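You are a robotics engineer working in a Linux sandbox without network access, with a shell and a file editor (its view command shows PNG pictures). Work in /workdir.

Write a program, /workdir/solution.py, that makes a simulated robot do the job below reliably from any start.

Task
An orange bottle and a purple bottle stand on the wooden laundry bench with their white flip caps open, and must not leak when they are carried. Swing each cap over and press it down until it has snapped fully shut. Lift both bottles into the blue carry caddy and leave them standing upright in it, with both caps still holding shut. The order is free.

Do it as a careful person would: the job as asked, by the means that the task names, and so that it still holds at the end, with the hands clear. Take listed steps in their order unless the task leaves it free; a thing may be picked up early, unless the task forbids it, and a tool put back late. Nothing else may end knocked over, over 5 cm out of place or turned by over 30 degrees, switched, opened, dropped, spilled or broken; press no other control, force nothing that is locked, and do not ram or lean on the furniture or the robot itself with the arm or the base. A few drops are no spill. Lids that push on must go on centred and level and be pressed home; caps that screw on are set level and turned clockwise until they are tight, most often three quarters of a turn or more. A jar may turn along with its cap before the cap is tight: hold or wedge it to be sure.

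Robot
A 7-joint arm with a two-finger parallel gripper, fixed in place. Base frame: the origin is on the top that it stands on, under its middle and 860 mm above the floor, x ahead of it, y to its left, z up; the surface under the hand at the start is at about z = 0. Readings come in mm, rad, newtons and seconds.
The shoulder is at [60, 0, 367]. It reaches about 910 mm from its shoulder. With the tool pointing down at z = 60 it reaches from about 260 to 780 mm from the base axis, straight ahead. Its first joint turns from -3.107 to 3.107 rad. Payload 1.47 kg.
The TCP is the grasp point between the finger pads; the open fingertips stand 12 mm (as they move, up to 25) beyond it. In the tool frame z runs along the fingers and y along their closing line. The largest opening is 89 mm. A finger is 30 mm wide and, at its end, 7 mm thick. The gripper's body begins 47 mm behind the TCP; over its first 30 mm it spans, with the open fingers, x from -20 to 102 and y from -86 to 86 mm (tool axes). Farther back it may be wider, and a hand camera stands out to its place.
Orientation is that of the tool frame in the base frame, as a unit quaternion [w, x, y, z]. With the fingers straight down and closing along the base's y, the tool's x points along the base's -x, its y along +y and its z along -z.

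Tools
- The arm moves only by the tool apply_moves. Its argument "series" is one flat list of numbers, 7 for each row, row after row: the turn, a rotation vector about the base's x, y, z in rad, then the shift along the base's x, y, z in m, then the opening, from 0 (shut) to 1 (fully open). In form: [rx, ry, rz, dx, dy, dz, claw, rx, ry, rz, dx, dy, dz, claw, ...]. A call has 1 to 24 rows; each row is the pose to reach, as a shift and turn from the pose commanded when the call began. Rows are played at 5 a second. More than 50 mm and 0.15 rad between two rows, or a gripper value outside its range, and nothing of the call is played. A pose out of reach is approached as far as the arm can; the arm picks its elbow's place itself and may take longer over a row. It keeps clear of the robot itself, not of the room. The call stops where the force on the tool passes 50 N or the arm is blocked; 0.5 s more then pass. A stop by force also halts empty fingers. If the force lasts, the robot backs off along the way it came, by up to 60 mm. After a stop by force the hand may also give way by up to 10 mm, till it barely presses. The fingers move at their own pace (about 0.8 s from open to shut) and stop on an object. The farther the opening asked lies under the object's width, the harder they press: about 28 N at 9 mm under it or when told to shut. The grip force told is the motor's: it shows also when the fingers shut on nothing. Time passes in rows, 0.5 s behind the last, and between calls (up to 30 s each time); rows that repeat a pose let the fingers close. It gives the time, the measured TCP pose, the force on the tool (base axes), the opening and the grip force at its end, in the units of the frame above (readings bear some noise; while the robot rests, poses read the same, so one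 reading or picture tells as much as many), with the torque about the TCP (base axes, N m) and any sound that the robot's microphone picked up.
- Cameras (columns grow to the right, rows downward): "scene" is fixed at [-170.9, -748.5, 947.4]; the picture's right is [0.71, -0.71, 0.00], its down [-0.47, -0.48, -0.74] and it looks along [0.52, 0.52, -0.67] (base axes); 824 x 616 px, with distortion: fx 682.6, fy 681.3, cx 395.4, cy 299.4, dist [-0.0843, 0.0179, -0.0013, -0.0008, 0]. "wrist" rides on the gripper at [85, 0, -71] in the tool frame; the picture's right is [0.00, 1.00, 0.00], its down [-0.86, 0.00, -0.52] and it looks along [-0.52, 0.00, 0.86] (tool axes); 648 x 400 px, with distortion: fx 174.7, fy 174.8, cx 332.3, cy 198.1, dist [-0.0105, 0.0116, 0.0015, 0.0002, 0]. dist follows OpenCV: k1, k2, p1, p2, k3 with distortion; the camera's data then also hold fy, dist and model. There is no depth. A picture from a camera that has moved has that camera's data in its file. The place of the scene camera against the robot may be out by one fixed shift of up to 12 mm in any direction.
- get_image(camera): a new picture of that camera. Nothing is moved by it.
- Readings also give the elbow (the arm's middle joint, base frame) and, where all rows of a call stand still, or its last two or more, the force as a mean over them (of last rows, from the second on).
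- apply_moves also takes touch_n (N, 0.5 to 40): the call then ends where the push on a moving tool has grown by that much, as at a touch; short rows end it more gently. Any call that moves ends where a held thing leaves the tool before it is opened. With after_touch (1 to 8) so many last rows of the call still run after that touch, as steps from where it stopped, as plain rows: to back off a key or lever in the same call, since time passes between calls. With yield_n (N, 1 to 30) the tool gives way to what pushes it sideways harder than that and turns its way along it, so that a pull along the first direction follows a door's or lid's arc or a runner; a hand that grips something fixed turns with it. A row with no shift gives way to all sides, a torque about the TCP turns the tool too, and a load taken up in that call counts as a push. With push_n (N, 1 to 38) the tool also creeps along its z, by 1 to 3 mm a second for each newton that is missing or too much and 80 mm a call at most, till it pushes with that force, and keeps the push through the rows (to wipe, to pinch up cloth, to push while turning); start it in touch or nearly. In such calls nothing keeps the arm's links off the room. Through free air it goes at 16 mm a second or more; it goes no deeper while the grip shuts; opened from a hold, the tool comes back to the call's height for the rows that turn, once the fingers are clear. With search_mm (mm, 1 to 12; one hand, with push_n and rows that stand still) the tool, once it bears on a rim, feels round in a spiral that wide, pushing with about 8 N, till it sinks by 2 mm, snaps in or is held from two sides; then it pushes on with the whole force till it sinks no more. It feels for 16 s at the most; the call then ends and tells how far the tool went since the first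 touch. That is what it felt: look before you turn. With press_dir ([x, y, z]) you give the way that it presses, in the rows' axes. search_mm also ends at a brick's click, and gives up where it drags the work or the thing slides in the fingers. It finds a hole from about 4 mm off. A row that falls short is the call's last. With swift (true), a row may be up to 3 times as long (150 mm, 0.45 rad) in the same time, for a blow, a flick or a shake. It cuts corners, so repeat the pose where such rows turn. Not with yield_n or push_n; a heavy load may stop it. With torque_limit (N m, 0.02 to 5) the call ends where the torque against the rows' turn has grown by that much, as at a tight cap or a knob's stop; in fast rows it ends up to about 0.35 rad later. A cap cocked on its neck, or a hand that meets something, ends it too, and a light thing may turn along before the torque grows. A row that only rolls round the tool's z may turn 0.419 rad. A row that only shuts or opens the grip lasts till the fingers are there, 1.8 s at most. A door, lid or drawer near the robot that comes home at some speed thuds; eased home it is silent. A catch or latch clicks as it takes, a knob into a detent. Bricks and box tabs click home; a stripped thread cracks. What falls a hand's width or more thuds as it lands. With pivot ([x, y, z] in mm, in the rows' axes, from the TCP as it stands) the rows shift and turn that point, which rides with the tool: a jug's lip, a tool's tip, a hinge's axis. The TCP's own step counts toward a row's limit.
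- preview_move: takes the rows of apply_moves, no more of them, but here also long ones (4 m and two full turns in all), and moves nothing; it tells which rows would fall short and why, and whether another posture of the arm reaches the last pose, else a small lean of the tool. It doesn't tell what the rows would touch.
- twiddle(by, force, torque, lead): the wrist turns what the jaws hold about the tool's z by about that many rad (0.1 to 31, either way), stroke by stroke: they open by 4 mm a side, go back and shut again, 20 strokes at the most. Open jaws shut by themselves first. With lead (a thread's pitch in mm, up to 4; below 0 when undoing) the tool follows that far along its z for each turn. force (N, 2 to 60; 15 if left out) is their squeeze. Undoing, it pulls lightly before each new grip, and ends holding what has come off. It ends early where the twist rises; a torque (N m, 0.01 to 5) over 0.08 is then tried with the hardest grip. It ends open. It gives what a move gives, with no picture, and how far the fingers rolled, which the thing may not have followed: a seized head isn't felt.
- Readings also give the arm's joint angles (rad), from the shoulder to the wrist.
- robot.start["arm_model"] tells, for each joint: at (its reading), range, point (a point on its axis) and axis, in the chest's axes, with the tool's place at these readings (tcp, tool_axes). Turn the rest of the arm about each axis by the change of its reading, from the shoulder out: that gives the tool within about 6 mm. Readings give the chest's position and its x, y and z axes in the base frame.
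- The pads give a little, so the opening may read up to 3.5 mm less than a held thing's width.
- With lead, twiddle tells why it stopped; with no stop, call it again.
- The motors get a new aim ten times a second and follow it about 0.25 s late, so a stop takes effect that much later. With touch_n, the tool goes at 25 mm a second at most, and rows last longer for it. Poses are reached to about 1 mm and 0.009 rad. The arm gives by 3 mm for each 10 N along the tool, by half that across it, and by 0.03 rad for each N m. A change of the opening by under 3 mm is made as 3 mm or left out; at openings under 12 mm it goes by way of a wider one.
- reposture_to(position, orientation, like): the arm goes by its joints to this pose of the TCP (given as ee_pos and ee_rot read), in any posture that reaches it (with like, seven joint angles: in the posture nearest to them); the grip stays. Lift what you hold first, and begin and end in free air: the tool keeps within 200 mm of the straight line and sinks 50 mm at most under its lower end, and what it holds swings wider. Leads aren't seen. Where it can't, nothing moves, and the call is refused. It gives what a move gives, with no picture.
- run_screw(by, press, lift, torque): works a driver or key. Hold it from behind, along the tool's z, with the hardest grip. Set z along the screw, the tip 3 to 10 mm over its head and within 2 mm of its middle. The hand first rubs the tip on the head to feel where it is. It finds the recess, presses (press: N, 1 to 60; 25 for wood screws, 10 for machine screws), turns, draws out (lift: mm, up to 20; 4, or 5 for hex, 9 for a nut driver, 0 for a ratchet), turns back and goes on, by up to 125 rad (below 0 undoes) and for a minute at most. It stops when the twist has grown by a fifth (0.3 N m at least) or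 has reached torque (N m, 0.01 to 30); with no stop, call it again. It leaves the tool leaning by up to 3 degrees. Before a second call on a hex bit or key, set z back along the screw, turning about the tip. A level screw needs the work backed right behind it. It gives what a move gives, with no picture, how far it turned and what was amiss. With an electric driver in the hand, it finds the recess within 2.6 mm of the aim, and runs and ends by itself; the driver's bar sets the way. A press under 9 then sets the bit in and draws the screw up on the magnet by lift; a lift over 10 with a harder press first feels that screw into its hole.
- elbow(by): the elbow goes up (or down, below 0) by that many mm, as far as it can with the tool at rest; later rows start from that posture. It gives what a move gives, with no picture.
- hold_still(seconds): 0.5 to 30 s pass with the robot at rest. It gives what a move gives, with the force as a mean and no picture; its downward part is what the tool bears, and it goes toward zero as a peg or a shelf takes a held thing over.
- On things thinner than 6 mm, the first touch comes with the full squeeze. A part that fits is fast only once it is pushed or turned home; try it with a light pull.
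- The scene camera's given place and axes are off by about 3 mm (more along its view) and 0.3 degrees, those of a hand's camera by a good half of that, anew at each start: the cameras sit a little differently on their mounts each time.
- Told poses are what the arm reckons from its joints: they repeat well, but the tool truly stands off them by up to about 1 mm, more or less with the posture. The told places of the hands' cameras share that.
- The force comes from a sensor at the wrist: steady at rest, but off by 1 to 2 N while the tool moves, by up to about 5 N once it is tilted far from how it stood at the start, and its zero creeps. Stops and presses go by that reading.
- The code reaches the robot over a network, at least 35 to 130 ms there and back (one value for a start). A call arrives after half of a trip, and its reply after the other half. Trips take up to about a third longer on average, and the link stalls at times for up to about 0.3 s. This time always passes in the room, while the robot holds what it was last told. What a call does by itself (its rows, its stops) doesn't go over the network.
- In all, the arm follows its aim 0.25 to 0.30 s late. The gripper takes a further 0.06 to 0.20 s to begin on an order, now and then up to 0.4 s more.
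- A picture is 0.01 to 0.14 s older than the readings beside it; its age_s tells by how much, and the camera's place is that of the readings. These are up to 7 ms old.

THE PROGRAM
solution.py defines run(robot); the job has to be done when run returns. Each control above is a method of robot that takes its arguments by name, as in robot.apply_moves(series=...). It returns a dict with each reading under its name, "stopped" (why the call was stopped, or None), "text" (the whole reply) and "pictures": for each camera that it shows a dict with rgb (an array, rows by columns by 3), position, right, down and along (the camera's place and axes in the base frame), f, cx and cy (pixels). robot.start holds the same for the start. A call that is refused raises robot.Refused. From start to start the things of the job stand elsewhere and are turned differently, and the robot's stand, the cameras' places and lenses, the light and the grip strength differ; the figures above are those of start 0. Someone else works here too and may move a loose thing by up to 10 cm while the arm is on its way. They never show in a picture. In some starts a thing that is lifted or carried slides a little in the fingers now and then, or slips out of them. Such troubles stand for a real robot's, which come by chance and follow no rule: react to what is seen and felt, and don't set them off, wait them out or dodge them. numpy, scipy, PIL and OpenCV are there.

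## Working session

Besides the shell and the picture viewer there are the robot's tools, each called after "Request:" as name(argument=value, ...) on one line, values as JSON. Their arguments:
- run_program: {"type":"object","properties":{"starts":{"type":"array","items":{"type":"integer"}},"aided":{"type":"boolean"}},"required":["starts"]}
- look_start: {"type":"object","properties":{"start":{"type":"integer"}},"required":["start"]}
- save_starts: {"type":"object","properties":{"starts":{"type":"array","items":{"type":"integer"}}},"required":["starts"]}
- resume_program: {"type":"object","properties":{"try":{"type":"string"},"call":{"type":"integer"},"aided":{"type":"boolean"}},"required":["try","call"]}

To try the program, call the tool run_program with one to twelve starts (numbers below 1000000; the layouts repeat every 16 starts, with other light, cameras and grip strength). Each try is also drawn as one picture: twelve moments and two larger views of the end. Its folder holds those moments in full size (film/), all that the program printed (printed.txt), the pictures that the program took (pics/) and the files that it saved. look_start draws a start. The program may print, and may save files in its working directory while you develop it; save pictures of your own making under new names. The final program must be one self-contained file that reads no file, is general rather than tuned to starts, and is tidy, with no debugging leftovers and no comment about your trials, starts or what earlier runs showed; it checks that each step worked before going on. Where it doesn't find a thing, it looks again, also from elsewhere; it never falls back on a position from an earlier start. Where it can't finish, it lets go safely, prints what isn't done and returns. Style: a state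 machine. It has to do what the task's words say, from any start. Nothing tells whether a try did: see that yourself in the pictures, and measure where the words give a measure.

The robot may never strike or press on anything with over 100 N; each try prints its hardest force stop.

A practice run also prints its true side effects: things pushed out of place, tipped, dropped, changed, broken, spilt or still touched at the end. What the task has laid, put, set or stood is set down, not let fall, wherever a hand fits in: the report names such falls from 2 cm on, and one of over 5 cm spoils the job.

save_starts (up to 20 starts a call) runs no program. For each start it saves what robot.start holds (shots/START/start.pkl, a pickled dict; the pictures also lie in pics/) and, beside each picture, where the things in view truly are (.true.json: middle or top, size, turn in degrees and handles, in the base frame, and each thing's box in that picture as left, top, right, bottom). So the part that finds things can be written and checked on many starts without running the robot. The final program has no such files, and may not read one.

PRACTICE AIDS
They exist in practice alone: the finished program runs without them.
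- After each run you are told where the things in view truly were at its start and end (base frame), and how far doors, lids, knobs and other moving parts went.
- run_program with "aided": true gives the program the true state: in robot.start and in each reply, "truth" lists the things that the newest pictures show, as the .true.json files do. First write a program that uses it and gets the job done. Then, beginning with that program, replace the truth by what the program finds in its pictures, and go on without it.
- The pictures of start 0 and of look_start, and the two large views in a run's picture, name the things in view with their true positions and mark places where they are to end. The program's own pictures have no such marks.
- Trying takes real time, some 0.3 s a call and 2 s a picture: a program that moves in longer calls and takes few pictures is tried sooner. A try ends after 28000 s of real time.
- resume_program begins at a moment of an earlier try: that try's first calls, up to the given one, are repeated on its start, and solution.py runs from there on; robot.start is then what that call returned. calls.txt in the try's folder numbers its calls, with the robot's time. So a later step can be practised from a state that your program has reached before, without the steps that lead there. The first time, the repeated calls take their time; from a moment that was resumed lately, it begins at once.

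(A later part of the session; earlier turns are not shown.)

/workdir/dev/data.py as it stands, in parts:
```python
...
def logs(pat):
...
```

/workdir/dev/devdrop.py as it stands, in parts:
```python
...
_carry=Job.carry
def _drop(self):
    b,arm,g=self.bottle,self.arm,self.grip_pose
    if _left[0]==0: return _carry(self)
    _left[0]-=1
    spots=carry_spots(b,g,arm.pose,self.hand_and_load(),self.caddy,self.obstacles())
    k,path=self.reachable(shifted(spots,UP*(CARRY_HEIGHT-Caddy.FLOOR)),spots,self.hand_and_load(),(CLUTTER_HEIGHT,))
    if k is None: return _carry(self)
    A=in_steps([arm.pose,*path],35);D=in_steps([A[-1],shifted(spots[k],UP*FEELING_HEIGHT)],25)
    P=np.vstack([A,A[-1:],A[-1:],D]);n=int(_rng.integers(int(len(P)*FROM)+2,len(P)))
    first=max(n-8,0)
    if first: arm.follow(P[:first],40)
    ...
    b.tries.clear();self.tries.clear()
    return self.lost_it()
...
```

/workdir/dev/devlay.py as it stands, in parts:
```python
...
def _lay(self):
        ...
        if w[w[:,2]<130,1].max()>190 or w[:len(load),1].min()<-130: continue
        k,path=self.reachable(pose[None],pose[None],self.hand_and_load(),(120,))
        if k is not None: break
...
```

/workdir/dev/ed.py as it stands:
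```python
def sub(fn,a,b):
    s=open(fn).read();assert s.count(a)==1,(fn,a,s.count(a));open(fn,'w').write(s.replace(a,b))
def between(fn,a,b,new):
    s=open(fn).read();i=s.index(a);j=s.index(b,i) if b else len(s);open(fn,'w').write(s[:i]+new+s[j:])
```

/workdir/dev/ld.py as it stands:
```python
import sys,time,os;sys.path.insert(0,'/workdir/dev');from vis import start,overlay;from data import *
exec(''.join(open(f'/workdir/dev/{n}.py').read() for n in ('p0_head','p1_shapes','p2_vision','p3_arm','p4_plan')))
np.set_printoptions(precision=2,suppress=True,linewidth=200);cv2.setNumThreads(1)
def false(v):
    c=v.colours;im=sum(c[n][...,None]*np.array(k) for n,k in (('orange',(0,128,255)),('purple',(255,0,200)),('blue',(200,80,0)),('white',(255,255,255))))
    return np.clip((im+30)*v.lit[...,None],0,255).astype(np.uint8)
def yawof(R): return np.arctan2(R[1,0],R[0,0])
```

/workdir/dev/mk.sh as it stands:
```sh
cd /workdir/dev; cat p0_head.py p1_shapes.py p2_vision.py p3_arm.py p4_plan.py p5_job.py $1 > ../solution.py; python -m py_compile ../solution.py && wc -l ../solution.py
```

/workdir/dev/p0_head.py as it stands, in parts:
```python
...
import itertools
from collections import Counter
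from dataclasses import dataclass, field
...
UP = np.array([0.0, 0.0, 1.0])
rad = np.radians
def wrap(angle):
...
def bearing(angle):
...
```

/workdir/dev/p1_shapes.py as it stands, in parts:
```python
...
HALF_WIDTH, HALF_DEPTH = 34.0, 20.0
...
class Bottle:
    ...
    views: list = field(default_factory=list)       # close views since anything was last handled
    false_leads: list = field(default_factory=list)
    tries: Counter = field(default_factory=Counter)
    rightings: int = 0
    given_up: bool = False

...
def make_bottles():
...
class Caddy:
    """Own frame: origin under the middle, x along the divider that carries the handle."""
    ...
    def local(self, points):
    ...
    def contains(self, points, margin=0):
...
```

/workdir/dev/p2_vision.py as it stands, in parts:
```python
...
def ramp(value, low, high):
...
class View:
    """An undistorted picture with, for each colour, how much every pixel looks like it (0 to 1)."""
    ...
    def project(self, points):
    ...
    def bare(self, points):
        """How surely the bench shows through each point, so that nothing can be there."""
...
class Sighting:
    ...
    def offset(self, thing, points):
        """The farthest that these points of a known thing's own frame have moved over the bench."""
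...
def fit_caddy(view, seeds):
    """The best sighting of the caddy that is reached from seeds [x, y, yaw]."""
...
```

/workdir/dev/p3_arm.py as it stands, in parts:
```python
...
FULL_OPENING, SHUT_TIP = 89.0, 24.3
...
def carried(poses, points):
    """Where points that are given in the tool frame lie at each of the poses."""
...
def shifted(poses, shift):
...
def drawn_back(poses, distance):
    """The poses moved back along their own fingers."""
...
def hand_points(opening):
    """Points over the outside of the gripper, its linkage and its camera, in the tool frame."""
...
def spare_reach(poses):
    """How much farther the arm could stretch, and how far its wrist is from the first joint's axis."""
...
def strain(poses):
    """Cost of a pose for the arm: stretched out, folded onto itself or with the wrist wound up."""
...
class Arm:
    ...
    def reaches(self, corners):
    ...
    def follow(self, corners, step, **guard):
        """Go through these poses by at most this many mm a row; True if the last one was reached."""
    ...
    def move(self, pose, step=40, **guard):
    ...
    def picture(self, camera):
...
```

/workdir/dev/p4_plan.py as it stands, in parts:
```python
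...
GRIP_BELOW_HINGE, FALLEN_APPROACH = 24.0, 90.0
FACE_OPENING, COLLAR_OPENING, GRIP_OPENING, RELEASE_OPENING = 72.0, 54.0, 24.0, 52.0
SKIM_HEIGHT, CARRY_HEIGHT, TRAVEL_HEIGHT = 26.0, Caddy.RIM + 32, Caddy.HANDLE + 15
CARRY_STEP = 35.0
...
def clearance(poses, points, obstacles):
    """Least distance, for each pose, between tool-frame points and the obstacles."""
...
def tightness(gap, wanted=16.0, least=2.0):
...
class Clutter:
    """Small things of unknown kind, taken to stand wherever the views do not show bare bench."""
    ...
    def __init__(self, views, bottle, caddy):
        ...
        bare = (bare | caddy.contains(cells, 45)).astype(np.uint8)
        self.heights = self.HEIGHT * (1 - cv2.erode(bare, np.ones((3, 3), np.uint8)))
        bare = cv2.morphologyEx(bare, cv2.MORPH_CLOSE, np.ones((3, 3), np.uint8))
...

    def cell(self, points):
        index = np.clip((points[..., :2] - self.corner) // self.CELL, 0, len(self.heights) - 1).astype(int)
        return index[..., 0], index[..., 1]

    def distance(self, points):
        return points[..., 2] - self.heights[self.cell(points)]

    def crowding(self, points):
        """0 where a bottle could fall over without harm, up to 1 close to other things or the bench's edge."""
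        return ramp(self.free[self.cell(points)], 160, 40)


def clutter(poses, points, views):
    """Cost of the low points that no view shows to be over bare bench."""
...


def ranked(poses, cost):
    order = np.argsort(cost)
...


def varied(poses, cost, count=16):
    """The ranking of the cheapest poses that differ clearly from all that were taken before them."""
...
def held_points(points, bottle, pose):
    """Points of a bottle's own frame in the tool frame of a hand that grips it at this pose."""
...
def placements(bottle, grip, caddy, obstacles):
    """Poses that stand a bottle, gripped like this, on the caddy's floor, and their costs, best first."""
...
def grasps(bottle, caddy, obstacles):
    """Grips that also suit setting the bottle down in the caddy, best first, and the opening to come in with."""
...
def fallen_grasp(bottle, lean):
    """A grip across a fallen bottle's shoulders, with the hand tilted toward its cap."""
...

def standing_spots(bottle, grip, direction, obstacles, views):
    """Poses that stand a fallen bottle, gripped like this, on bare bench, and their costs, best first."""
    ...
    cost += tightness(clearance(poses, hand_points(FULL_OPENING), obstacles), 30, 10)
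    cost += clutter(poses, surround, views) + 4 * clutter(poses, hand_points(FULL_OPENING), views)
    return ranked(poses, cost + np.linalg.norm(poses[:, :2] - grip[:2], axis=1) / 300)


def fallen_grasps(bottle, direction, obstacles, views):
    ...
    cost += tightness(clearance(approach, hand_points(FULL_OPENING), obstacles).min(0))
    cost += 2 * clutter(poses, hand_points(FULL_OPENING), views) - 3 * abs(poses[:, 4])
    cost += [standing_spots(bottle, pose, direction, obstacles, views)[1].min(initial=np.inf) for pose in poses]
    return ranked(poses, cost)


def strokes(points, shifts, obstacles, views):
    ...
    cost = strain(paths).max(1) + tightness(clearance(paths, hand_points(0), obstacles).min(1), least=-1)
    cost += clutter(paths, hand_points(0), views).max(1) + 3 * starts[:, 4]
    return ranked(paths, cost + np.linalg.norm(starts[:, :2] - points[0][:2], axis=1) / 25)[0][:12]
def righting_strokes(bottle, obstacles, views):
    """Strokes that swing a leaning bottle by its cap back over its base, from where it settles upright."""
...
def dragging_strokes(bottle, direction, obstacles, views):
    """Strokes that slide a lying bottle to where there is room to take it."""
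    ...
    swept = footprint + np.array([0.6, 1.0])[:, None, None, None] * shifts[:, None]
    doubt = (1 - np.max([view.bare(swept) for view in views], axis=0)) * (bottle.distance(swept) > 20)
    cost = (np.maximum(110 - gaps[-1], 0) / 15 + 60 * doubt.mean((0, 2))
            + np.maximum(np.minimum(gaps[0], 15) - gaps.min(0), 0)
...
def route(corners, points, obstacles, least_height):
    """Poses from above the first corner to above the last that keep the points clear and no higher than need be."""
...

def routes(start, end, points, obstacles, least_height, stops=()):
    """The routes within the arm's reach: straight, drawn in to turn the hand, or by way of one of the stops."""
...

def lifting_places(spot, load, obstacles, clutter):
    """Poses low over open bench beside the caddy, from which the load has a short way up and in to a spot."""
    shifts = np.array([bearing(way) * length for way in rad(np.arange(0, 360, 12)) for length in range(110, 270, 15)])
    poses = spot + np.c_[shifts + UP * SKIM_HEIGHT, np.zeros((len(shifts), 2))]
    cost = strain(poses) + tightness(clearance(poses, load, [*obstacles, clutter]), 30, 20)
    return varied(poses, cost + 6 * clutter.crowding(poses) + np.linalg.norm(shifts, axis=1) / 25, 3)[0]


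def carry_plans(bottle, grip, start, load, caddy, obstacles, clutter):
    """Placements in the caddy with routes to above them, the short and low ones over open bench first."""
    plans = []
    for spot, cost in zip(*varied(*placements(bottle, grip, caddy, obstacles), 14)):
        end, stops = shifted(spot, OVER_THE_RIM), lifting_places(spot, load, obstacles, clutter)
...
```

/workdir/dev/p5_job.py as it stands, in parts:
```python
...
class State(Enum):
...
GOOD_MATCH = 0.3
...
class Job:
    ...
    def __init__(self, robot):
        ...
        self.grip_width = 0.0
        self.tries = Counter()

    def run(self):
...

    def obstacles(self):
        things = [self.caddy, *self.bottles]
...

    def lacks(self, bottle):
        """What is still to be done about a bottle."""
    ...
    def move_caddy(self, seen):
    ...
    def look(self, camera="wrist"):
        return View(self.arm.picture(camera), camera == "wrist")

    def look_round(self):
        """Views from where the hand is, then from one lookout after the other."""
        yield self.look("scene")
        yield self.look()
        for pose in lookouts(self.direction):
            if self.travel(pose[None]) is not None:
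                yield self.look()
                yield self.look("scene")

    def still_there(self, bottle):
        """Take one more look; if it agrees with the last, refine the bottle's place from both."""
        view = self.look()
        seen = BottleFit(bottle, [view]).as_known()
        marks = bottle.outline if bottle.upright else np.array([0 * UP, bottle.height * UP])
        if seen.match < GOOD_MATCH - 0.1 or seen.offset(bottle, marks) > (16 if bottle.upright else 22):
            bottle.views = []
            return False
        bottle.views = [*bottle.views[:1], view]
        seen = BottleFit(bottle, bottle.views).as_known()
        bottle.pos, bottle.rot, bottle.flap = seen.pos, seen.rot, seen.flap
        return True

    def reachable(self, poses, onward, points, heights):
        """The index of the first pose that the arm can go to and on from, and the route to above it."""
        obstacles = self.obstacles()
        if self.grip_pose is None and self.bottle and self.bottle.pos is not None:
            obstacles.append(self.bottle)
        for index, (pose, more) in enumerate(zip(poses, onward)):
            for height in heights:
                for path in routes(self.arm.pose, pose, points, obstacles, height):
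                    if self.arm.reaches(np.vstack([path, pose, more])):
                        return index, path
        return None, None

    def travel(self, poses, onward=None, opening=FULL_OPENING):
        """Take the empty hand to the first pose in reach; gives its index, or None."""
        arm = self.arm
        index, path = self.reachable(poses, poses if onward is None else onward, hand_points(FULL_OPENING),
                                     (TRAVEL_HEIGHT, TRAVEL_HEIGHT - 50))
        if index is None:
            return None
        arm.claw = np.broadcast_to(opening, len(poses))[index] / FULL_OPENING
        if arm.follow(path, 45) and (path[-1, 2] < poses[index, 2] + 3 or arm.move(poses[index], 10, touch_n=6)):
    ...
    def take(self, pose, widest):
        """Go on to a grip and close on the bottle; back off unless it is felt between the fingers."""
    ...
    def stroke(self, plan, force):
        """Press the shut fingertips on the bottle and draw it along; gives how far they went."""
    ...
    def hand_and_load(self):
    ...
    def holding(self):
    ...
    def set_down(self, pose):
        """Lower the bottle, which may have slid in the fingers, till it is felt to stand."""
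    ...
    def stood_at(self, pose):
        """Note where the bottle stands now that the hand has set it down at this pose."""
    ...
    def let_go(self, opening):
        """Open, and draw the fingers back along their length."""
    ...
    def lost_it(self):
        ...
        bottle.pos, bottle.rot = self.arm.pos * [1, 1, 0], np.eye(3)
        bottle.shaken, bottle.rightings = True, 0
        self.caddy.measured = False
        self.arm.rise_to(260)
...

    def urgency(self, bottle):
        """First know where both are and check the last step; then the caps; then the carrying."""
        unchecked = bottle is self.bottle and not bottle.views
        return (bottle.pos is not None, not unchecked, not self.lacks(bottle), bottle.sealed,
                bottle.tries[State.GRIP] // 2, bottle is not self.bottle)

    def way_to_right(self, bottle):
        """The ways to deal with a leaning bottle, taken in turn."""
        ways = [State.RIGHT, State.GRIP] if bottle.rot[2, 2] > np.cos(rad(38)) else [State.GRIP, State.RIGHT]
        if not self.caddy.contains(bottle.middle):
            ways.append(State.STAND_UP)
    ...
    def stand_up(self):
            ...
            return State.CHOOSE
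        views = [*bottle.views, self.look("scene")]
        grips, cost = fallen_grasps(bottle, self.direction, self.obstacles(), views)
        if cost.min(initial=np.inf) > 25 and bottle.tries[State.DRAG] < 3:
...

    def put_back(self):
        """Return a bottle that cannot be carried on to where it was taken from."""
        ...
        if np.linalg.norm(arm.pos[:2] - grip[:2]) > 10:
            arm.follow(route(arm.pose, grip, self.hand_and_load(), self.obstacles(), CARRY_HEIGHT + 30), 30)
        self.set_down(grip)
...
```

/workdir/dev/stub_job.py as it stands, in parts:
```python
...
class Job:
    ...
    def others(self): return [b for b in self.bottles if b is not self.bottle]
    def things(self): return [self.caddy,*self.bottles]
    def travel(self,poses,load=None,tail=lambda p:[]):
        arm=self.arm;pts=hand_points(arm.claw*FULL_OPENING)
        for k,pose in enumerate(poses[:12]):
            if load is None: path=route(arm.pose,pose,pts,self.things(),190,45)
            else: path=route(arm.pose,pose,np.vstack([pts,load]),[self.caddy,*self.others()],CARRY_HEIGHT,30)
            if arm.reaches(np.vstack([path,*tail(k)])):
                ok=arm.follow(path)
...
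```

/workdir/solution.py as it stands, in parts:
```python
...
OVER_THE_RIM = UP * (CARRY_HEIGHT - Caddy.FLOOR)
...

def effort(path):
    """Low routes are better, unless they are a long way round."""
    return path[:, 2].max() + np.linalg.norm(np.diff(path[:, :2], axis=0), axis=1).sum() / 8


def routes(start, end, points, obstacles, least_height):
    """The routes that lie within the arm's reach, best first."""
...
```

View /tmp/w.png

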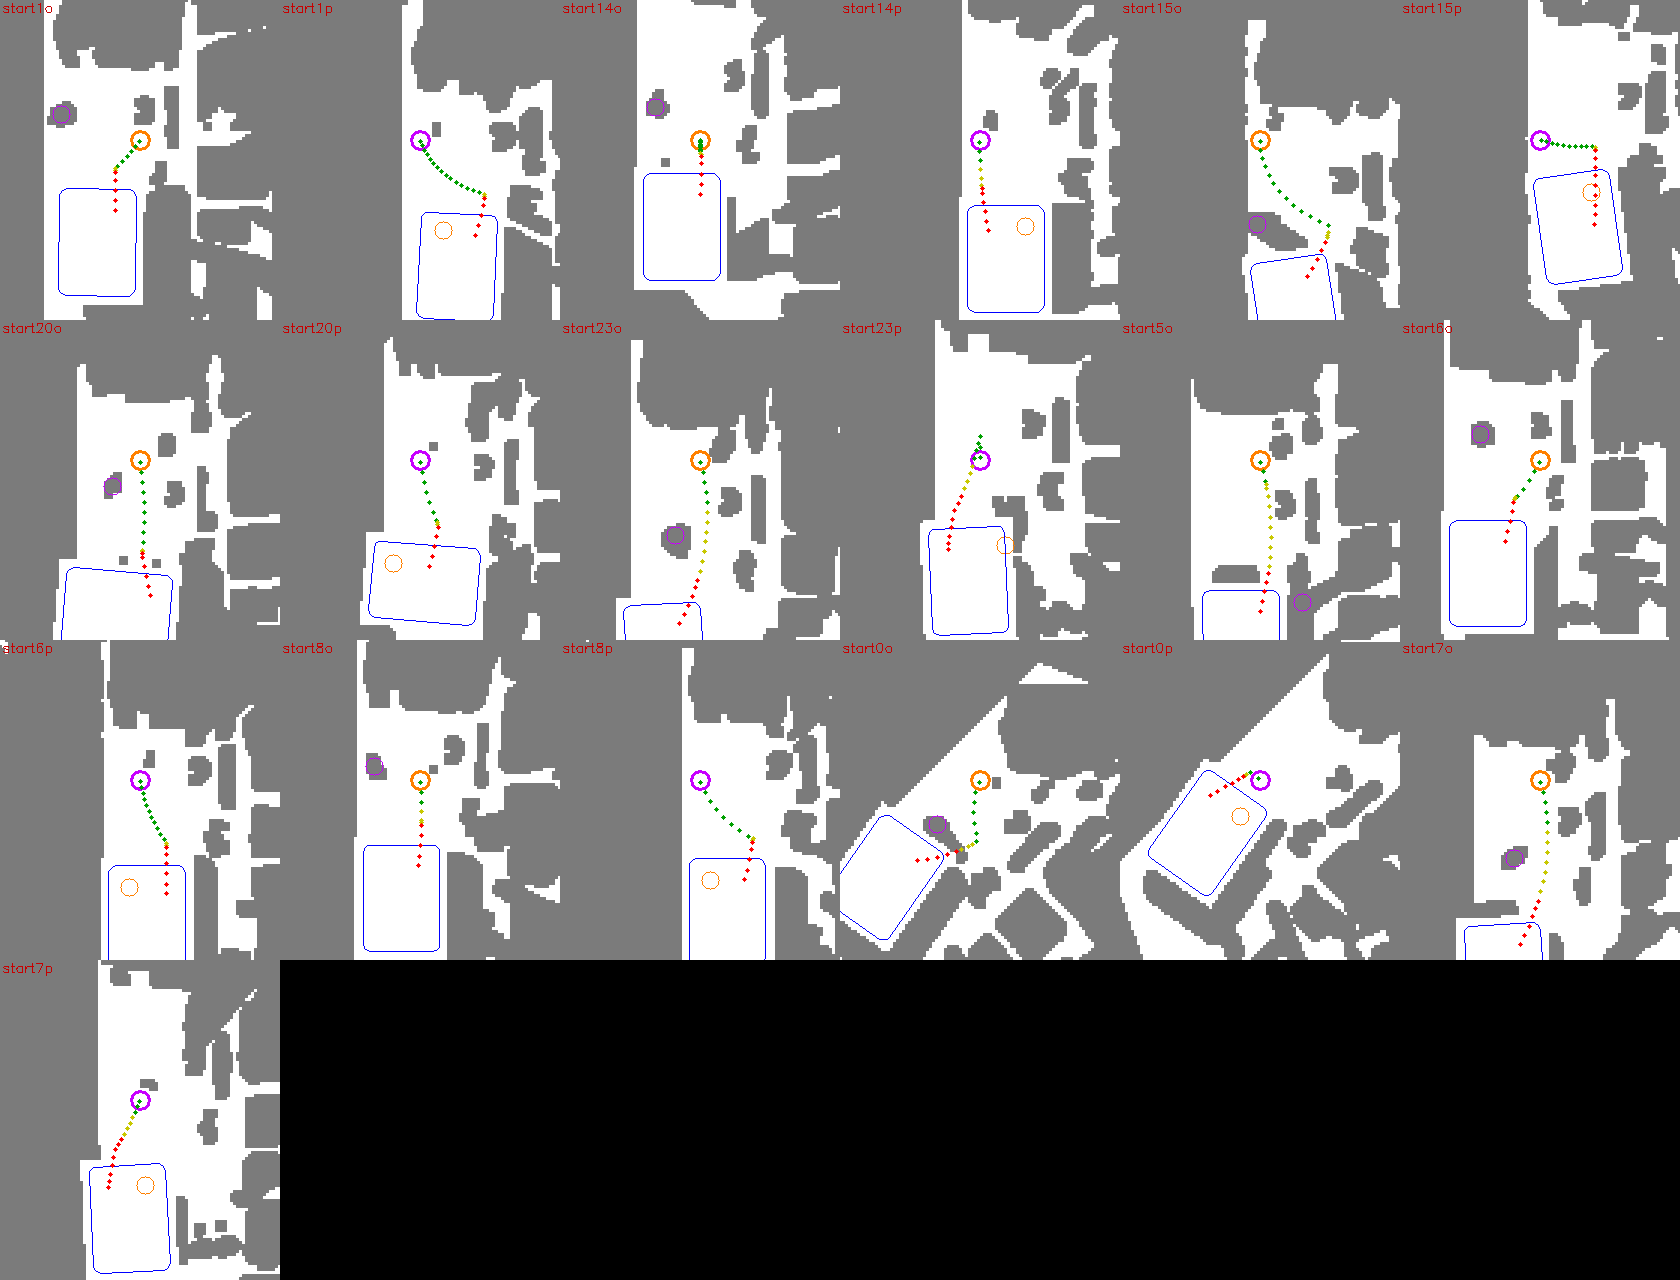

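```bash
cd /workdir/dev; export OPENBLAS_NUM_THREADS=1; cat > /tmp/t.py <<'E'
exec(open('/workdir/dev/ld.py').read())
for d,L in logs('008_start5 010_start7'):
    for c in ('orange','purple'):
        ii=[i for i,l in enumerate(L) if l['tag']=='grip' and l['who']==c and l['cam']=='scene']
        if not ii: continue
        i=ii[0];l=L[i+1];B={b.colour:b for b in make_bottles()};cad=Caddy();cad.pos,cad.rot=l['caddy']
        for k,b in B.items(): b.pos,b.rot,b.flap,b.snapped=l['est'][k][:4]
        j=max(k for k in range(i) if L[k]['tag']=='inspect' and L[k]['who']==c)
        V=[View(L[k]['pic'],L[k]['cam']=='wrist') for k in (j,i,i+1)]
        b=B[c];C=Clutter(V,b,cad)
        ob=[Stand,cad]+[x for x in B.values() if x is not b and cad.contains(x.pos)]
        g=grasps(b,cad,ob)[0][0];load=np.vstack([hand_points(40),held_points(b.outline,b,g)])
        sp=varied(*placements(b,g,cad,ob),14)[0][0];end=shifted(sp,OVER_THE_RIM)
        print(d,c,g,sp)
        for st in lifting_places(sp,load,ob,C):
            P=route([g,st,end],load,ob+[C],SKIM_HEIGHT);s,n=spare_reach(P[1:]);print('   ',st,s.min(),n.min(),n[0],(P[::2,2]-g[2]).round())
E
python /tmp/t.py
```

```text
008_start5 orange [270.04  98.98 108.     1.98  -0.35] [774.26  92.37 112.     2.1   -0.35]
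    [519.94 146.43 138.     2.1   -0.35] 20.671642860328575 262.1954125231252 262.1954125231252 [ 26.  26.  26.  80.  98.  98.  98.  98.  98.  98.  98.  98.  98. 146. 146. 146. 146. 153.]
    [549.28 140.19 138.     2.1   -0.35] 20.671642860328575 262.03798523547954 262.03798523547954 [ 26.  26.  26.  81.  98.  98.  98.  98.  98.  98.  98.  98.  98. 132. 146. 146. 146. 146.]
    [622.64 124.59 138.     2.1   -0.35] 20.671642860328575 262.4020604900051 262.4020604900051 [ 26.  26.  26.  78.  98.  98.  98.  98.  98.  98.  98.  98. 122. 146. 146. 146. 146. 153.]
010_start7 orange [232.62  78.81 108.     0.29  -0.35] [780.93  12.77 112.     2.14  -0.35]
    [657.14 150.25 138.     2.14  -0.35] 32.06862243432897 287.80077598234885 287.80077598234885 [ 26.  26.  26.  87.  98.  98.  98.  98.  98.  98.  98.  98.  98.  98.  98.  98.  98. 134. 146. 146. 146. 146. 153.]
    [677.21 127.96 138.     2.14  -0.35] 32.06862243432897 287.8236972558492 287.8236972558492 [ 26.  26.  26.  26.  98.  98.  98.  98.  98.  98.  98.  98.  98.  98.  98.  98. 137. 146. 146. 146. 146. 146.]
    [619.12 130.33 138.     2.14  -0.35] 32.06862243432897 287.3356149624647 287.3356149624647 [ 26.  26.  26.  26.  98.  98.  98.  98.  98.  98.  98.  98.  98.  98.  98.  98. 128. 146. 146. 146. 146. 153.]
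010_start7 purple [495.79  -4.57  98.    -1.05  -0.35] [ 786.88 -108.08  102.     -2.31   -0.35]
    [637.21   0.66 128.    -2.31  -0.35] 9.95479009917176 488.52125779542985 488.52125779542985 [ 26.  26.  26.  26.  26.  26.  30. 135. 146. 181. 206. 230. 242. 214.]
    [645.28 -45.04 128.    -2.31  -0.35] 9.207263254137047 489.3206657419554 489.3206657419554 [ 26.  26.  26.  26.  26.  26.  28.  50. 158. 182. 206. 218. 230.]
    [612.94  18.29 128.    -2.31  -0.35] 10.319055657755484 486.5284719303135 486.5284719303135 [ 26.  26.  26.  26.  26.  26.  30.  38. 134. 146. 180. 206. 230. 242. 212.]
```

```bash
cd /workdir/dev; export OPENBLAS_NUM_THREADS=1; cat > /tmp/t.py <<'E'
exec(open('/workdir/dev/ld.py').read())
rows=[]
for d,L in logs('008_start5 010_start7'):
    c='orange'
    i=[i for i,l in enumerate(L) if l['tag']=='grip' and l['who']==c and l['cam']=='scene'][0]
    j=max(k for k in range(i) if L[k]['tag']=='inspect' and L[k]['who']==c);r=[]
    for k in (i,j):
        v=View(L[k]['pic'],L[k]['cam']=='wrist');im=L[k]['pic']['rgb'][...,::-1].copy()
        p=v.project(np.array([680.,0,0])).astype(int);print(d,k,p,im[p[1],p[0]][::-1])
        m=np.dstack([v.bench*255]*3).astype(np.uint8)
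        for x in (im,m):
            x=x.copy();cv2.circle(x,tuple(p.tolist()),3,(0,0,255));x=cv2.copyMakeBorder(x,100,100,100,100,0)
            r.append(cv2.resize(x[p[1]:p[1]+200,p[0]:p[0]+200],None,fx=1.6,fy=1.6))
    rows.append(np.hstack(r))
cv2.imwrite('/tmp/w.png',np.vstack(rows))
E
python /tmp/t.py
```

```text
008_start5 10 [340 501] [ 19  45 118]Traceback (most recent call last):
  File "/tmp/t.py", line 9, in <module>
    p=v.project(np.array([680.,0,0])).astype(int);print(d,k,p,im[p[1],p[0]][::-1])
                                                              ~~^^^^^^^^^^^
IndexError: index 655 is out of bounds for axis 1 with size 648
```

View /tmp/w.png

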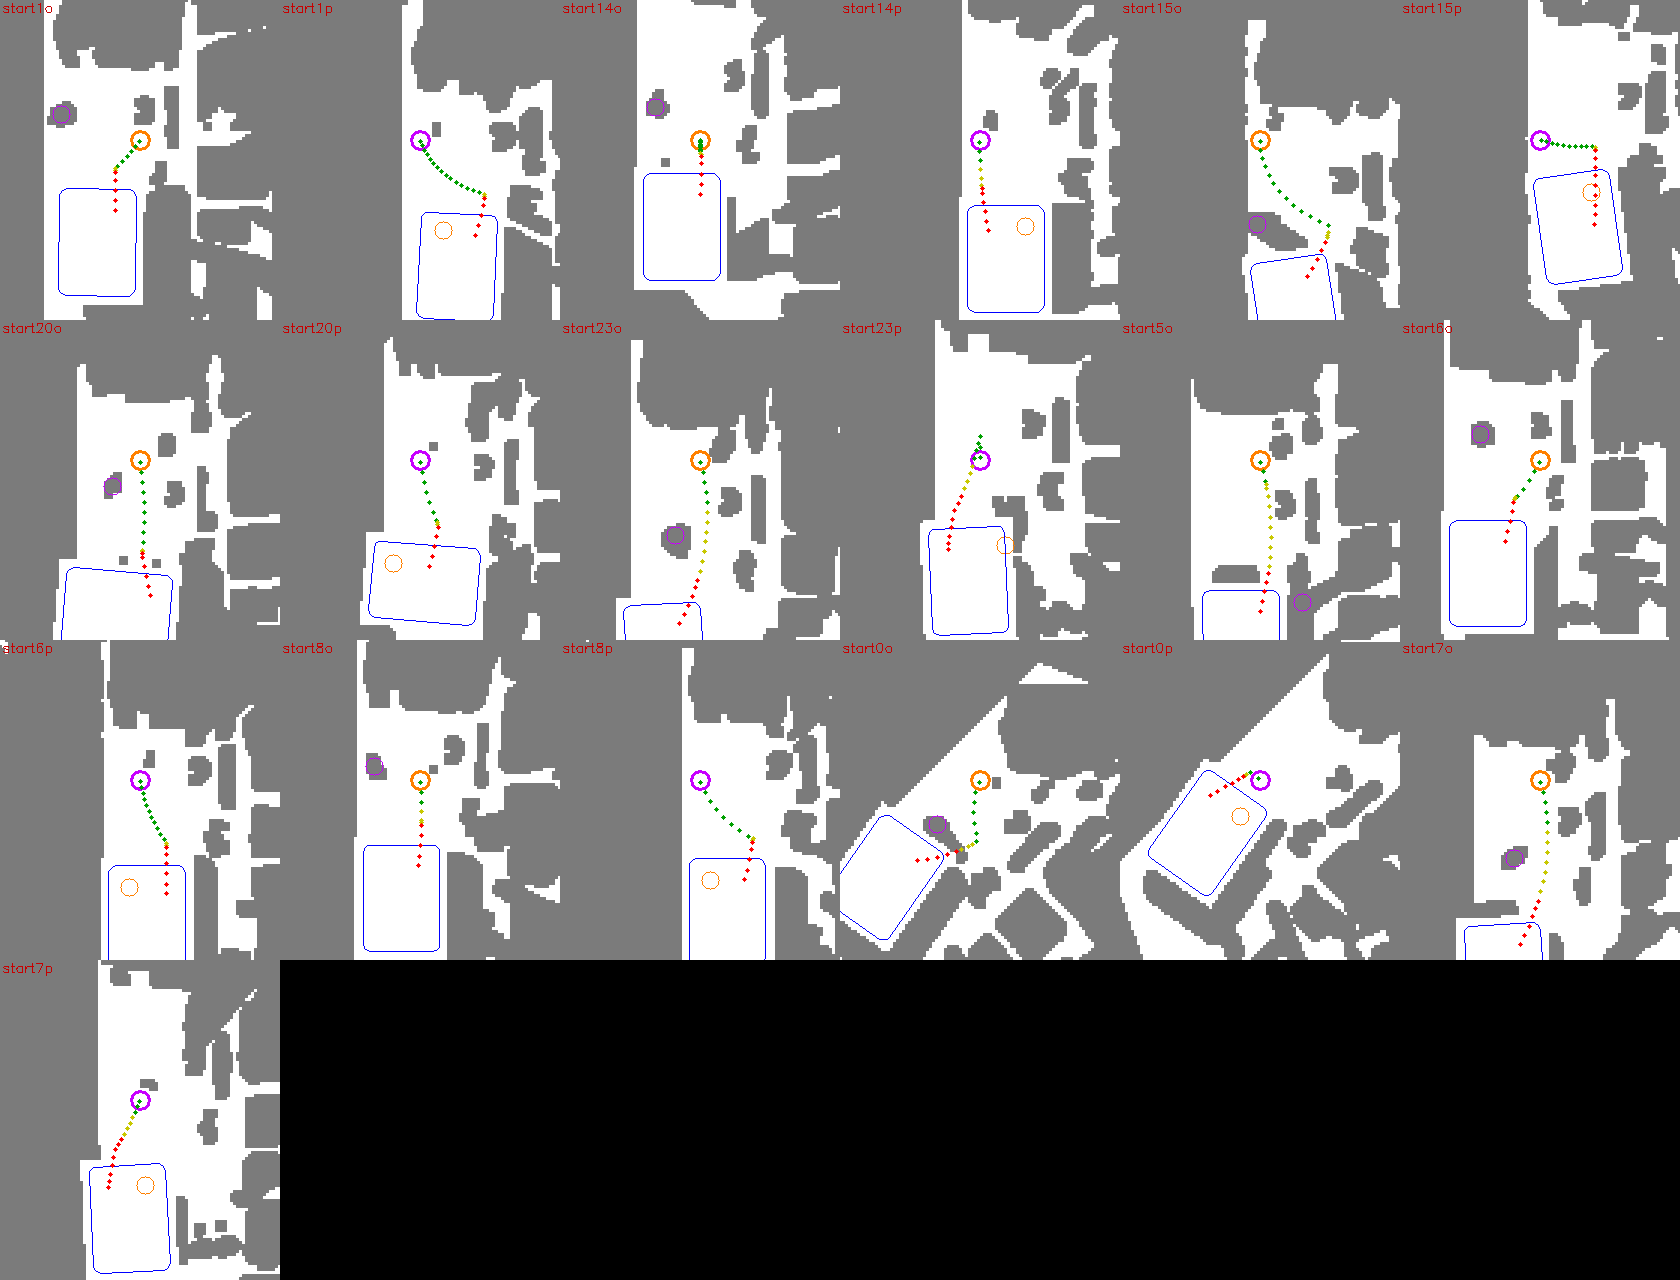

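```bash
cd /workdir/dev; export OPENBLAS_NUM_THREADS=1; python - <<'E'
from ed import *
between('p4_plan.py','def lifting_places(','def carry_plans(','''def lifting_places(spot, load, obstacles, clutter):
    """Poses low over open bench beside the caddy, from which the load has a short way up and in to a spot."""
    shifts = np.array([[*bearing(way) * length, 0, 0] for way in rad(np.arange(0, 360, 12))
                       for length in range(110, 230, 15)])
    poses = shifted(spot + shifts, UP * SKIM_HEIGHT)
    crossing = np.array([shifted(spot + shifts * share, OVER_THE_RIM) for share in (0.2, 0.4)])
    cost = strain(poses) + tightness(clearance(poses, load, [*obstacles, clutter]), 30, 20)
    cost += tightness(clearance(crossing, load, obstacles).min(0), 22, -np.inf)
    return varied(poses, cost + 5 * clutter.crowding(poses) + np.linalg.norm(shifts, axis=1) / 20, 3)[0]


''')
s=open('ov_c.py').read()
s=s.replace("for k in (j,i,i+1)]","for k in (j,i,i+1,max(k for k in range(i) if L[k]['tag']=='measure_caddy'))]")
open('ov_c.py','w').write(s)
E
python ov_c.py '008* 010_start0 010_start7' r;  cat > /tmp/t.py <<'E'
exec(open('/workdir/dev/ld.py').read())
R=[]
for d,L in logs('007* 008* 010* 014* 018*'):
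    for i,l in enumerate(L):
        if l['tag'] not in('grip',): continue
        v=View(l['pic'],l['cam']=='wrist')
        for c in ('orange','purple'):
            if c==l['who'] or 'est' not in l or l['est'][c][0] is None: continue
            b=[b for b in make_bottles() if b.colour==c][0];b.pos,b.rot=l['est'][c][:2]
            R.append((float(v.bare(b.middle)),d,i,c,l['cam']))
print(len(R),sorted(R)[::-1][:6])
E
python /tmp/t.py
```

```text
008_start1 o 2.6s lean -20 gap 13 26 26 26 35 67 101 131 146 146 146 153
008_start1 p 2.7s lean -20 gap 18 26 26 26 26 26 26 26 26 26 26 26 26 26 27 28 34 64 98 132 146 146 146 153
008_start14 o 2.2s lean 30 gap 13 26 26 26 26 26 26 26 28 30 35 59 93 128 146 146 146 153
008_start14 p 1.6s lean -20 gap 18 26 26 35 50 66 86 119 146 146 146 146 153
008_start15 o 2.0s lean -20 gap 17 26 26 26 26 26 26 26 26 26 26 26 28 44 76 110 141 146 146 146 153
008_start15 p 2.9s lean -20 gap 17 26 26 26 26 26 26 26 26 26 26 26 26 26 27 28 30 30 30 31 52 84 118 145 146 146 153
008_start20 o 2.0s lean 10 gap 12 26 26 26 26 26 26 26 26 26 46 79 112 142 146 146 146 153
008_start20 p 2.4s lean 40 gap 16 26 26 26 26 26 26 41 74 108 139 146 146 146 153
008_start23 o 1.7s lean -20 gap 17 26 26 26 31 41 50 59 68 77 86 95 104 113 137 146 146 146 153
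008_start23 p 1.9s lean -20 gap 12 26 26 26 26 26 26 26 26 26 26 36 66 99 132 146 146 146 153
008_start5 o 2.4s lean -20 gap 13 26 26 26 58 88 98 98 98 98 98 98 100 109 133 146 146 146 153
008_start6 o 2.5s lean -20 gap 17 26 26 26 26 32 66 100 130 146 146 146 153
008_start6 p 3.0s lean -20 gap 18 26 26 26 26 26 26 26 26 26 26 33 64 98 132 146 146 155 153
008_start8 o 2.4s lean -20 gap 17 26 27 40 56 73 106 138 146 146 146 153
008_start8 p 2.9s lean -20 gap 18 26 26 26 26 26 26 26 30 58 93 127 146 146 146 153
010_start0 o 1.9s lean -20 gap 17 26 26 26 26 26 26 30 64 93 109 135 146 146 146 153
010_start0 p 2.0s lean -10 gap 14 26 26 26 53 86 120 142 146 146 146 153
010_start7 o 1.7s lean -20 gap 17 26 26 26 31 41 50 59 68 77 86 95 104 113 137 146 146 146 153
010_start7 p 1.0s lean -20 gap 12 26 26 26 26 26 26 26 26 26 34 67 99 132 146 146 146 153
88 [(0.41572847962379456, '014_start5', 15, 'orange', 'wrist'), (0.23484864830970764, '014_start21', 15, 'orange', 'wrist'), (0.21617354452610016, '010_start4', 14, 'orange', 'scene'), (0.0, '018_start22', 29, 'orange', 'wrist'), (0.0, '018_start22', 28, 'orange', 'scene'), (0.0, '018_start22', 24, 'purple', 'wrist')]
```

View /tmp/w.png

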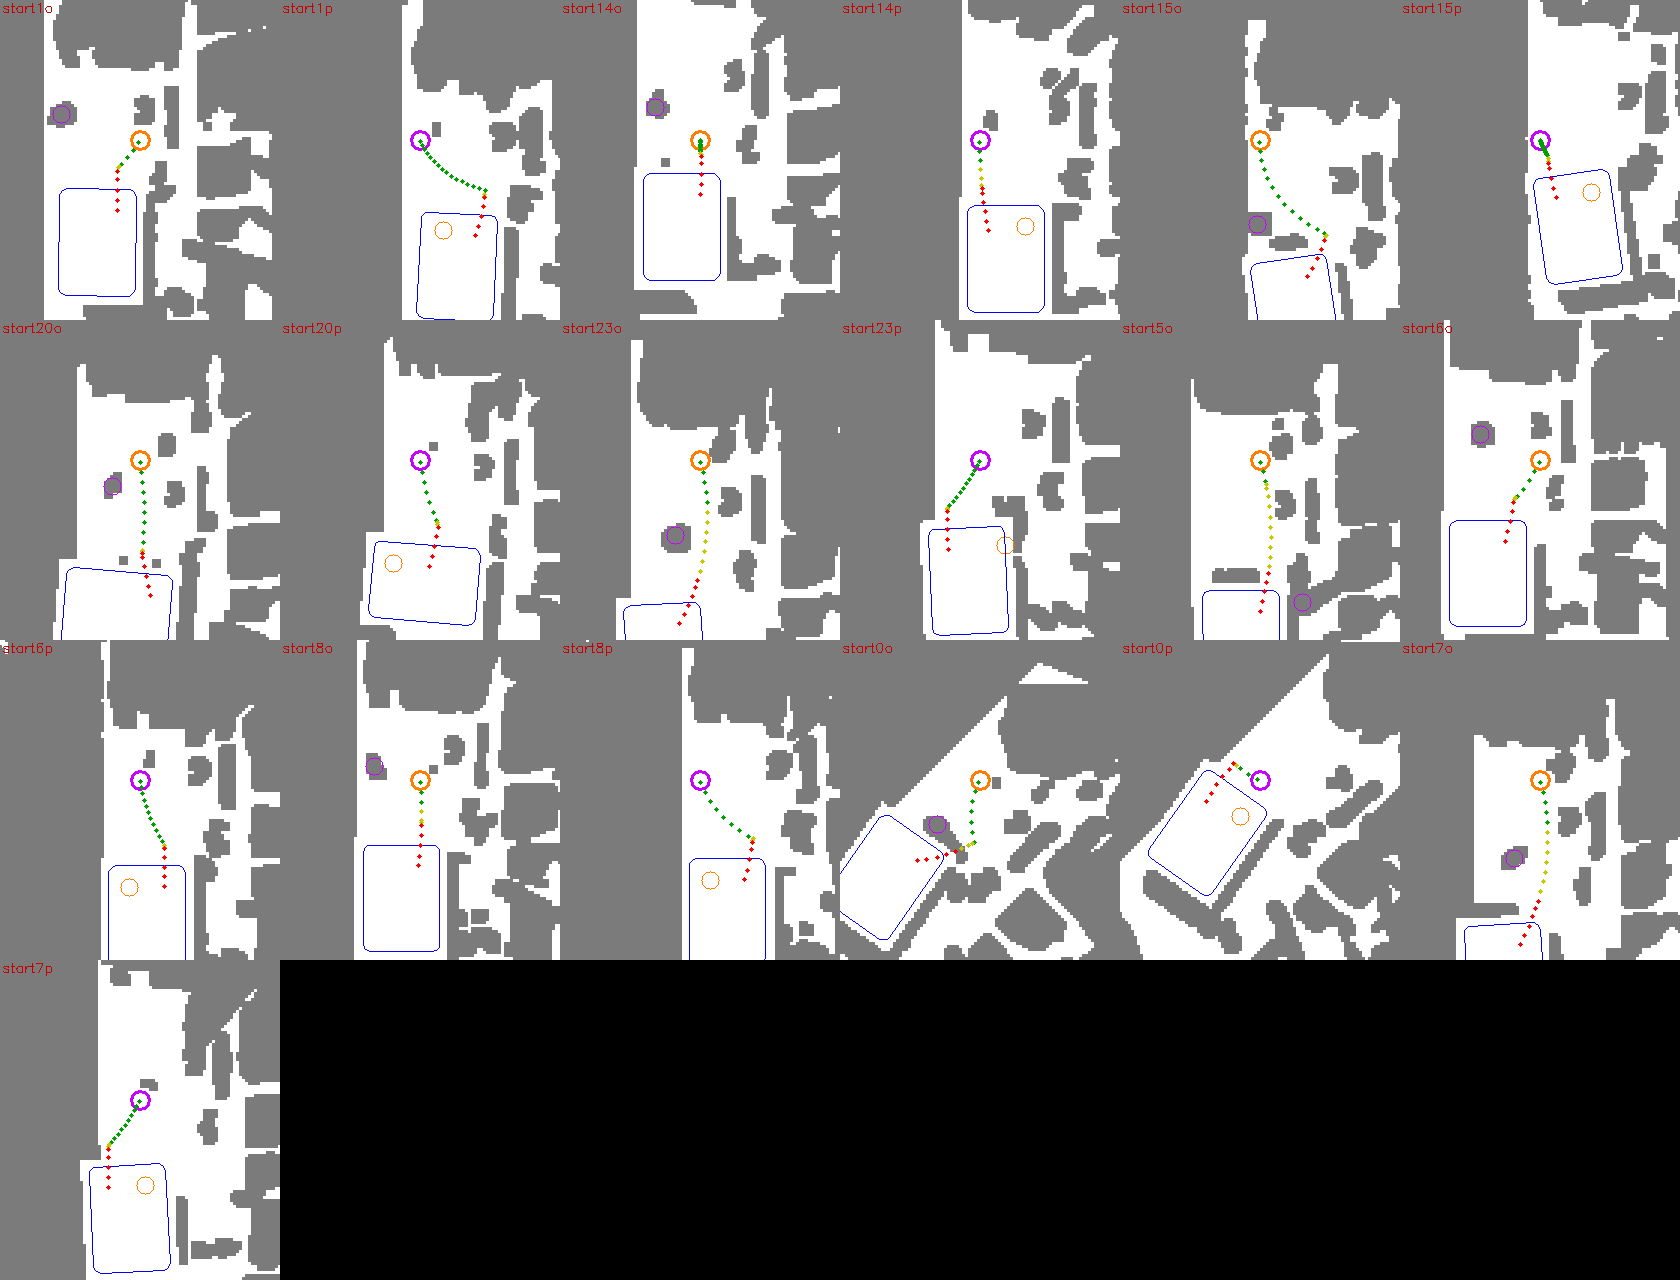

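```bash
cd /workdir/dev; export OPENBLAS_NUM_THREADS=1; python - <<'E'
from ed import *
between('p4_plan.py','def clutter(poses','def ranked(','')
between('p4_plan.py','    def distance(self, points):\n        return points[..., 2] - self.heights','    def crowding(','''    def distance(self, points):
        return points[..., 2] - self.HEIGHT * self.doubt[self.cell(points)]

    def risk(self, poses, points):
        """Cost, for each pose, of the tool-frame points that hang low over doubtful places."""
        placed = carried(poses, points)
        return 20 * (self.doubt[self.cell(placed)] * ramp(placed[..., 2], 140, 20)).mean(-1)

''')
sub('p4_plan.py','self.heights = self.HEIGHT * (1 - cv2.erode(bare, np.ones((3, 3), np.uint8)))','self.doubt = 1.0 - cv2.erode(bare, np.ones((3, 3), np.uint8))')
sub('p4_plan.py','len(self.heights) - 1','len(self.doubt) - 1')
s=open('p4_plan.py').read()
s=s.replace('clutter(poses, surround, views) + 4 * clutter(poses, hand_points(FULL_OPENING), views)','clutter.risk(poses, surround) + 4 * clutter.risk(poses, hand_points(FULL_OPENING))')
s=s.replace('2 * clutter(poses, hand_points(FULL_OPENING), views)','2 * clutter.risk(poses, hand_points(FULL_OPENING))')
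s=s.replace('clutter(paths, hand_points(0), views)','clutter.risk(paths, hand_points(0))')
s=s.replace('doubt = (1 - np.max([view.bare(swept) for view in views], axis=0)) * (bottle.distance(swept) > 20)\n    cost = (np.maximum(110 - gaps[-1], 0) / 15 + 60 * doubt.mean((0, 2))','cost = (np.maximum(110 - gaps[-1], 0) / 15 + 60 * clutter.doubt[clutter.cell(swept)].mean((0, 2))')
s=s.replace('obstacles, views)','obstacles, clutter)')
s=s.replace('''    cost += [standing_spots(bottle, pose''','''    cost += 25 * (abs(poses[:, 4:] - bottle.blocked_leans) < rad(12)).sum(1)
    cost += [standing_spots(bottle, pose''')
s=s.replace('''def routes(start''','''def effort(path):
    """Low routes are better, unless they are a long way round."""
    return path[:, 2].max() + np.linalg.norm(np.diff(path[:, :2], axis=0), axis=1).sum() / 8


def routes(start''')
open('p4_plan.py','w').write(s)
sub('p1_shapes.py','    false_leads: list = field(default_factory=list)\n','''    false_leads: list = field(default_factory=list)
    blocked_leans: list = field(default_factory=list)      # grips that met something where it now lies
''')
sub('p0_head.py','from collections import Counter','from collections import Counter, deque')
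J='p5_job.py'
sub(J,'''        self.tries = Counter()
''','''        self.recent_views = deque(maxlen=10)
        self.tries = Counter()
''')
sub(J,'''    def lacks(self, bottle):''','''    def clutter(self):
        return Clutter(self.recent_views, self.bottle, self.caddy)

    def lacks(self, bottle):''')
sub(J,'''        return View(self.arm.picture(camera), camera == "wrist")
''','''        self.recent_views.append(View(self.arm.picture(camera), camera == "wrist"))
        return self.recent_views[-1]
''')
between(J,'    def reachable(','    def travel(','''    def reachable(self, poses, onward, points, obstacles, heights):
        """The index of the first pose that the arm can go to and on from, and the route to above it."""
        for index, (pose, more) in enumerate(zip(poses, onward)):
            for height in heights:
                for path in sorted(routes(self.arm.pose, pose, points, obstacles, height), key=effort):
                    if self.arm.reaches(np.vstack([path, pose, more])):
                        return index, path
        return None, None

''')
sub(J,'''        arm = self.arm
        index, path = self.reachable(poses, poses if onward is None else onward, hand_points(FULL_OPENING),
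                                     (TRAVEL_HEIGHT, TRAVEL_HEIGHT - 50))
''','''        arm = self.arm
        index, path = self.reachable(poses, poses if onward is None else onward, hand_points(FULL_OPENING),
                                     self.things(), (TRAVEL_HEIGHT, TRAVEL_HEIGHT - 50))
''')
between(J,'    def obstacles(self):','    def clutter(self)','''    def things(self):
        return [Stand, *(thing for thing in (self.caddy, *self.bottles) if thing.pos is not None)]

    def obstacles(self):
        return [thing for thing in self.things() if thing is not self.bottle]

''')
sub(J,'''        bottle.shaken, bottle.rightings = True, 0
''','''        bottle.shaken, bottle.rightings, bottle.blocked_leans = True, 0, []
        self.recent_views.clear()
''')
between(J,'    def urgency(','    def way_to_right','''    def urgency(self, bottle):
        """First know where both are and check the last step; then the caps; then carry, the nearer one first."""
        if bottle.pos is None:
            return (False,)
        unchecked = bottle is self.bottle and not bottle.views
        order = self.caddy.distance(bottle.middle) // 40 if bottle.sealed else bottle is not self.bottle
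        return (True, not unchecked, not self.lacks(bottle), bottle.sealed, bottle.tries[State.GRIP] // 2, order,
                bottle is not self.bottle)

''')
between(J,'''        views = [*bottle.views, self.look("scene")]
        grips, cost''','    def put_back(self):','''        self.look("scene")
        clutter = self.clutter()
        grips, cost = fallen_grasps(bottle, self.direction, self.obstacles(), clutter)
        if cost.min(initial=np.inf) > 25 and bottle.tries[State.DRAG] < 3:
            return State.DRAG
        index = self.travel(drawn_back(grips, FALLEN_APPROACH), grips)
        if index is None:
            return State.DRAG
        if not self.still_there(bottle):
            return State.CHOOSE
        grip = fallen_grasp(bottle, grips[index, 4])
        spots = varied(*standing_spots(bottle, grip, self.direction, self.obstacles(), clutter))[0]
        if not self.take(grip, 2 * HALF_WIDTH):
            bottle.blocked_leans.append(grip[4])
            return State.CHOOSE
        index, path = self.reachable(spots, spots, self.hand_and_load(), [*self.obstacles(), clutter], (SKIM_HEIGHT,))
        if index is None or not (arm.follow(path, 30) and self.set_down(spots[index])):
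            return State.PUT_BACK
        self.stood_at(spots[index])
        self.let_go(FULL_OPENING)
        return State.CHOOSE

    def drag(self):
        bottle, clutter = self.bottle, self.clutter()
        bottle.tries[State.DRAG] += 1
        if bottle.views:
            shift = self.stroke(lambda: dragging_strokes(bottle, self.direction, self.obstacles(), clutter), 8)
            bottle.pos, bottle.blocked_leans = bottle.pos + shift, []
        return State.CHOOSE

    def right(self):
        bottle, clutter = self.bottle, self.clutter()
        shift = self.stroke(lambda: righting_strokes(bottle, self.obstacles(), clutter), 4)
        bottle.pos = bottle.pos + shift / 2
        return State.CHOOSE

    def grip(self):
        bottle = self.bottle
        grips, openings = (options[bottle.tries[State.PUT_BACK]:]
                           for options in grasps(bottle, self.caddy, self.obstacles()))
        index = self.travel(shifted(grips, UP * 75), grips, openings)
        top, yaw = bottle.top, bottle.yaw
        if index is None or self.others_have_moved() or not self.still_there(bottle):
            return State.CHOOSE
        correction = np.r_[bottle.top - top, wrap(bottle.yaw - yaw) * bottle.upright, 0]
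        return State.CARRY if self.take(grips[index] + correction, 2 * HALF_DEPTH) else State.CHOOSE

    def carry(self):
        bottle, arm, grip = self.bottle, self.arm, self.grip_pose
        clutter, blocked = self.clutter(), []
        for _ in range(3):
            plans = carry_plans(bottle, grip, arm.pose, self.hand_and_load(), self.caddy, self.obstacles(), clutter)
            spot, path = next(((spot, path) for spot, path in plans
                               if all(np.linalg.norm(spot[:2] - other[:2]) > 10 for other in blocked)
                               and arm.reaches([*path, spot])), (None, None))
            if spot is None or not arm.move(path[0], CARRY_STEP) or arm.opening < self.grip_width - 3.5:
                break
            if not arm.follow(path, CARRY_STEP):
                break
            seen = fit_caddy(self.look(), [self.caddy.place])
            if seen.match < GOOD_MATCH - 0.1:
                self.caddy.measured = False
                break
            if seen.offset(self.caddy, self.caddy.local(spot[None, :3])) > 12:
                self.move_caddy(seen)
            elif self.set_down(spot):
                self.stood_at(spot)
                self.let_go(RELEASE_OPENING)
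                return State.CHOOSE
            elif self.holding():
                blocked.append(spot)
            else:
                break
        return State.PUT_BACK

''')
sub(J,'''    def reachable(self''','''    def others_have_moved(self):
        """Check in the scene camera that the caddy and the other bottle are still where they were."""
        view = self.look("scene")
        if self.tries["moved"] >= 3:
            return False
        seen = fit_caddy(view, [self.caddy.place])
        self.caddy.measured = seen.match < GOOD_MATCH or seen.offset(self.caddy, Caddy.TUB) < 45
        gone = [thing for thing in self.obstacles() if thing in self.bottles and view.bare(thing.middle) > 0.7]
        for bottle in gone:
            bottle.pos, bottle.views = None, []
        moved = bool(gone) or not self.caddy.measured
        self.tries["moved"] += moved
        return moved

    def reachable(self''')
sub(J,'arm.follow(route(arm.pose, grip, self.hand_and_load(), self.obstacles(), CARRY_HEIGHT + 30), 30)','''obstacles = [*self.obstacles(), self.clutter()]
            least = SKIM_HEIGHT if self.caddy.measured else CARRY_HEIGHT + 30
            arm.follow(route([arm.pose, grip], self.hand_and_load(), obstacles, least), 30)''')
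# harnesses
between('devdrop.py','    spots=carry_spots','    A=in_steps','''    plans=carry_plans(b,g,arm.pose,self.hand_and_load(),self.caddy,self.obstacles(),self.clutter())
    if not plans: return _carry(self)
    spot,path=plans[0]
''')
sub('devdrop.py','shifted(spots[k],UP','shifted(spot,UP')
sub('devlay.py','self.hand_and_load(),(120,))','self.hand_and_load(),self.obstacles(),(120,))')
E
grep -n "views" p4_plan.py; sh mk.sh devlog.py
```

```text
22:    """Small things of unknown kind, taken to stand wherever the views do not show bare bench."""
25:    def __init__(self, views, bottle, caddy):
29:        bare = (np.max([view.bare(cells) for view in views], axis=0) > 0.4) | (bottle.distance(cells) < 25)
1501 ../solution.py
```

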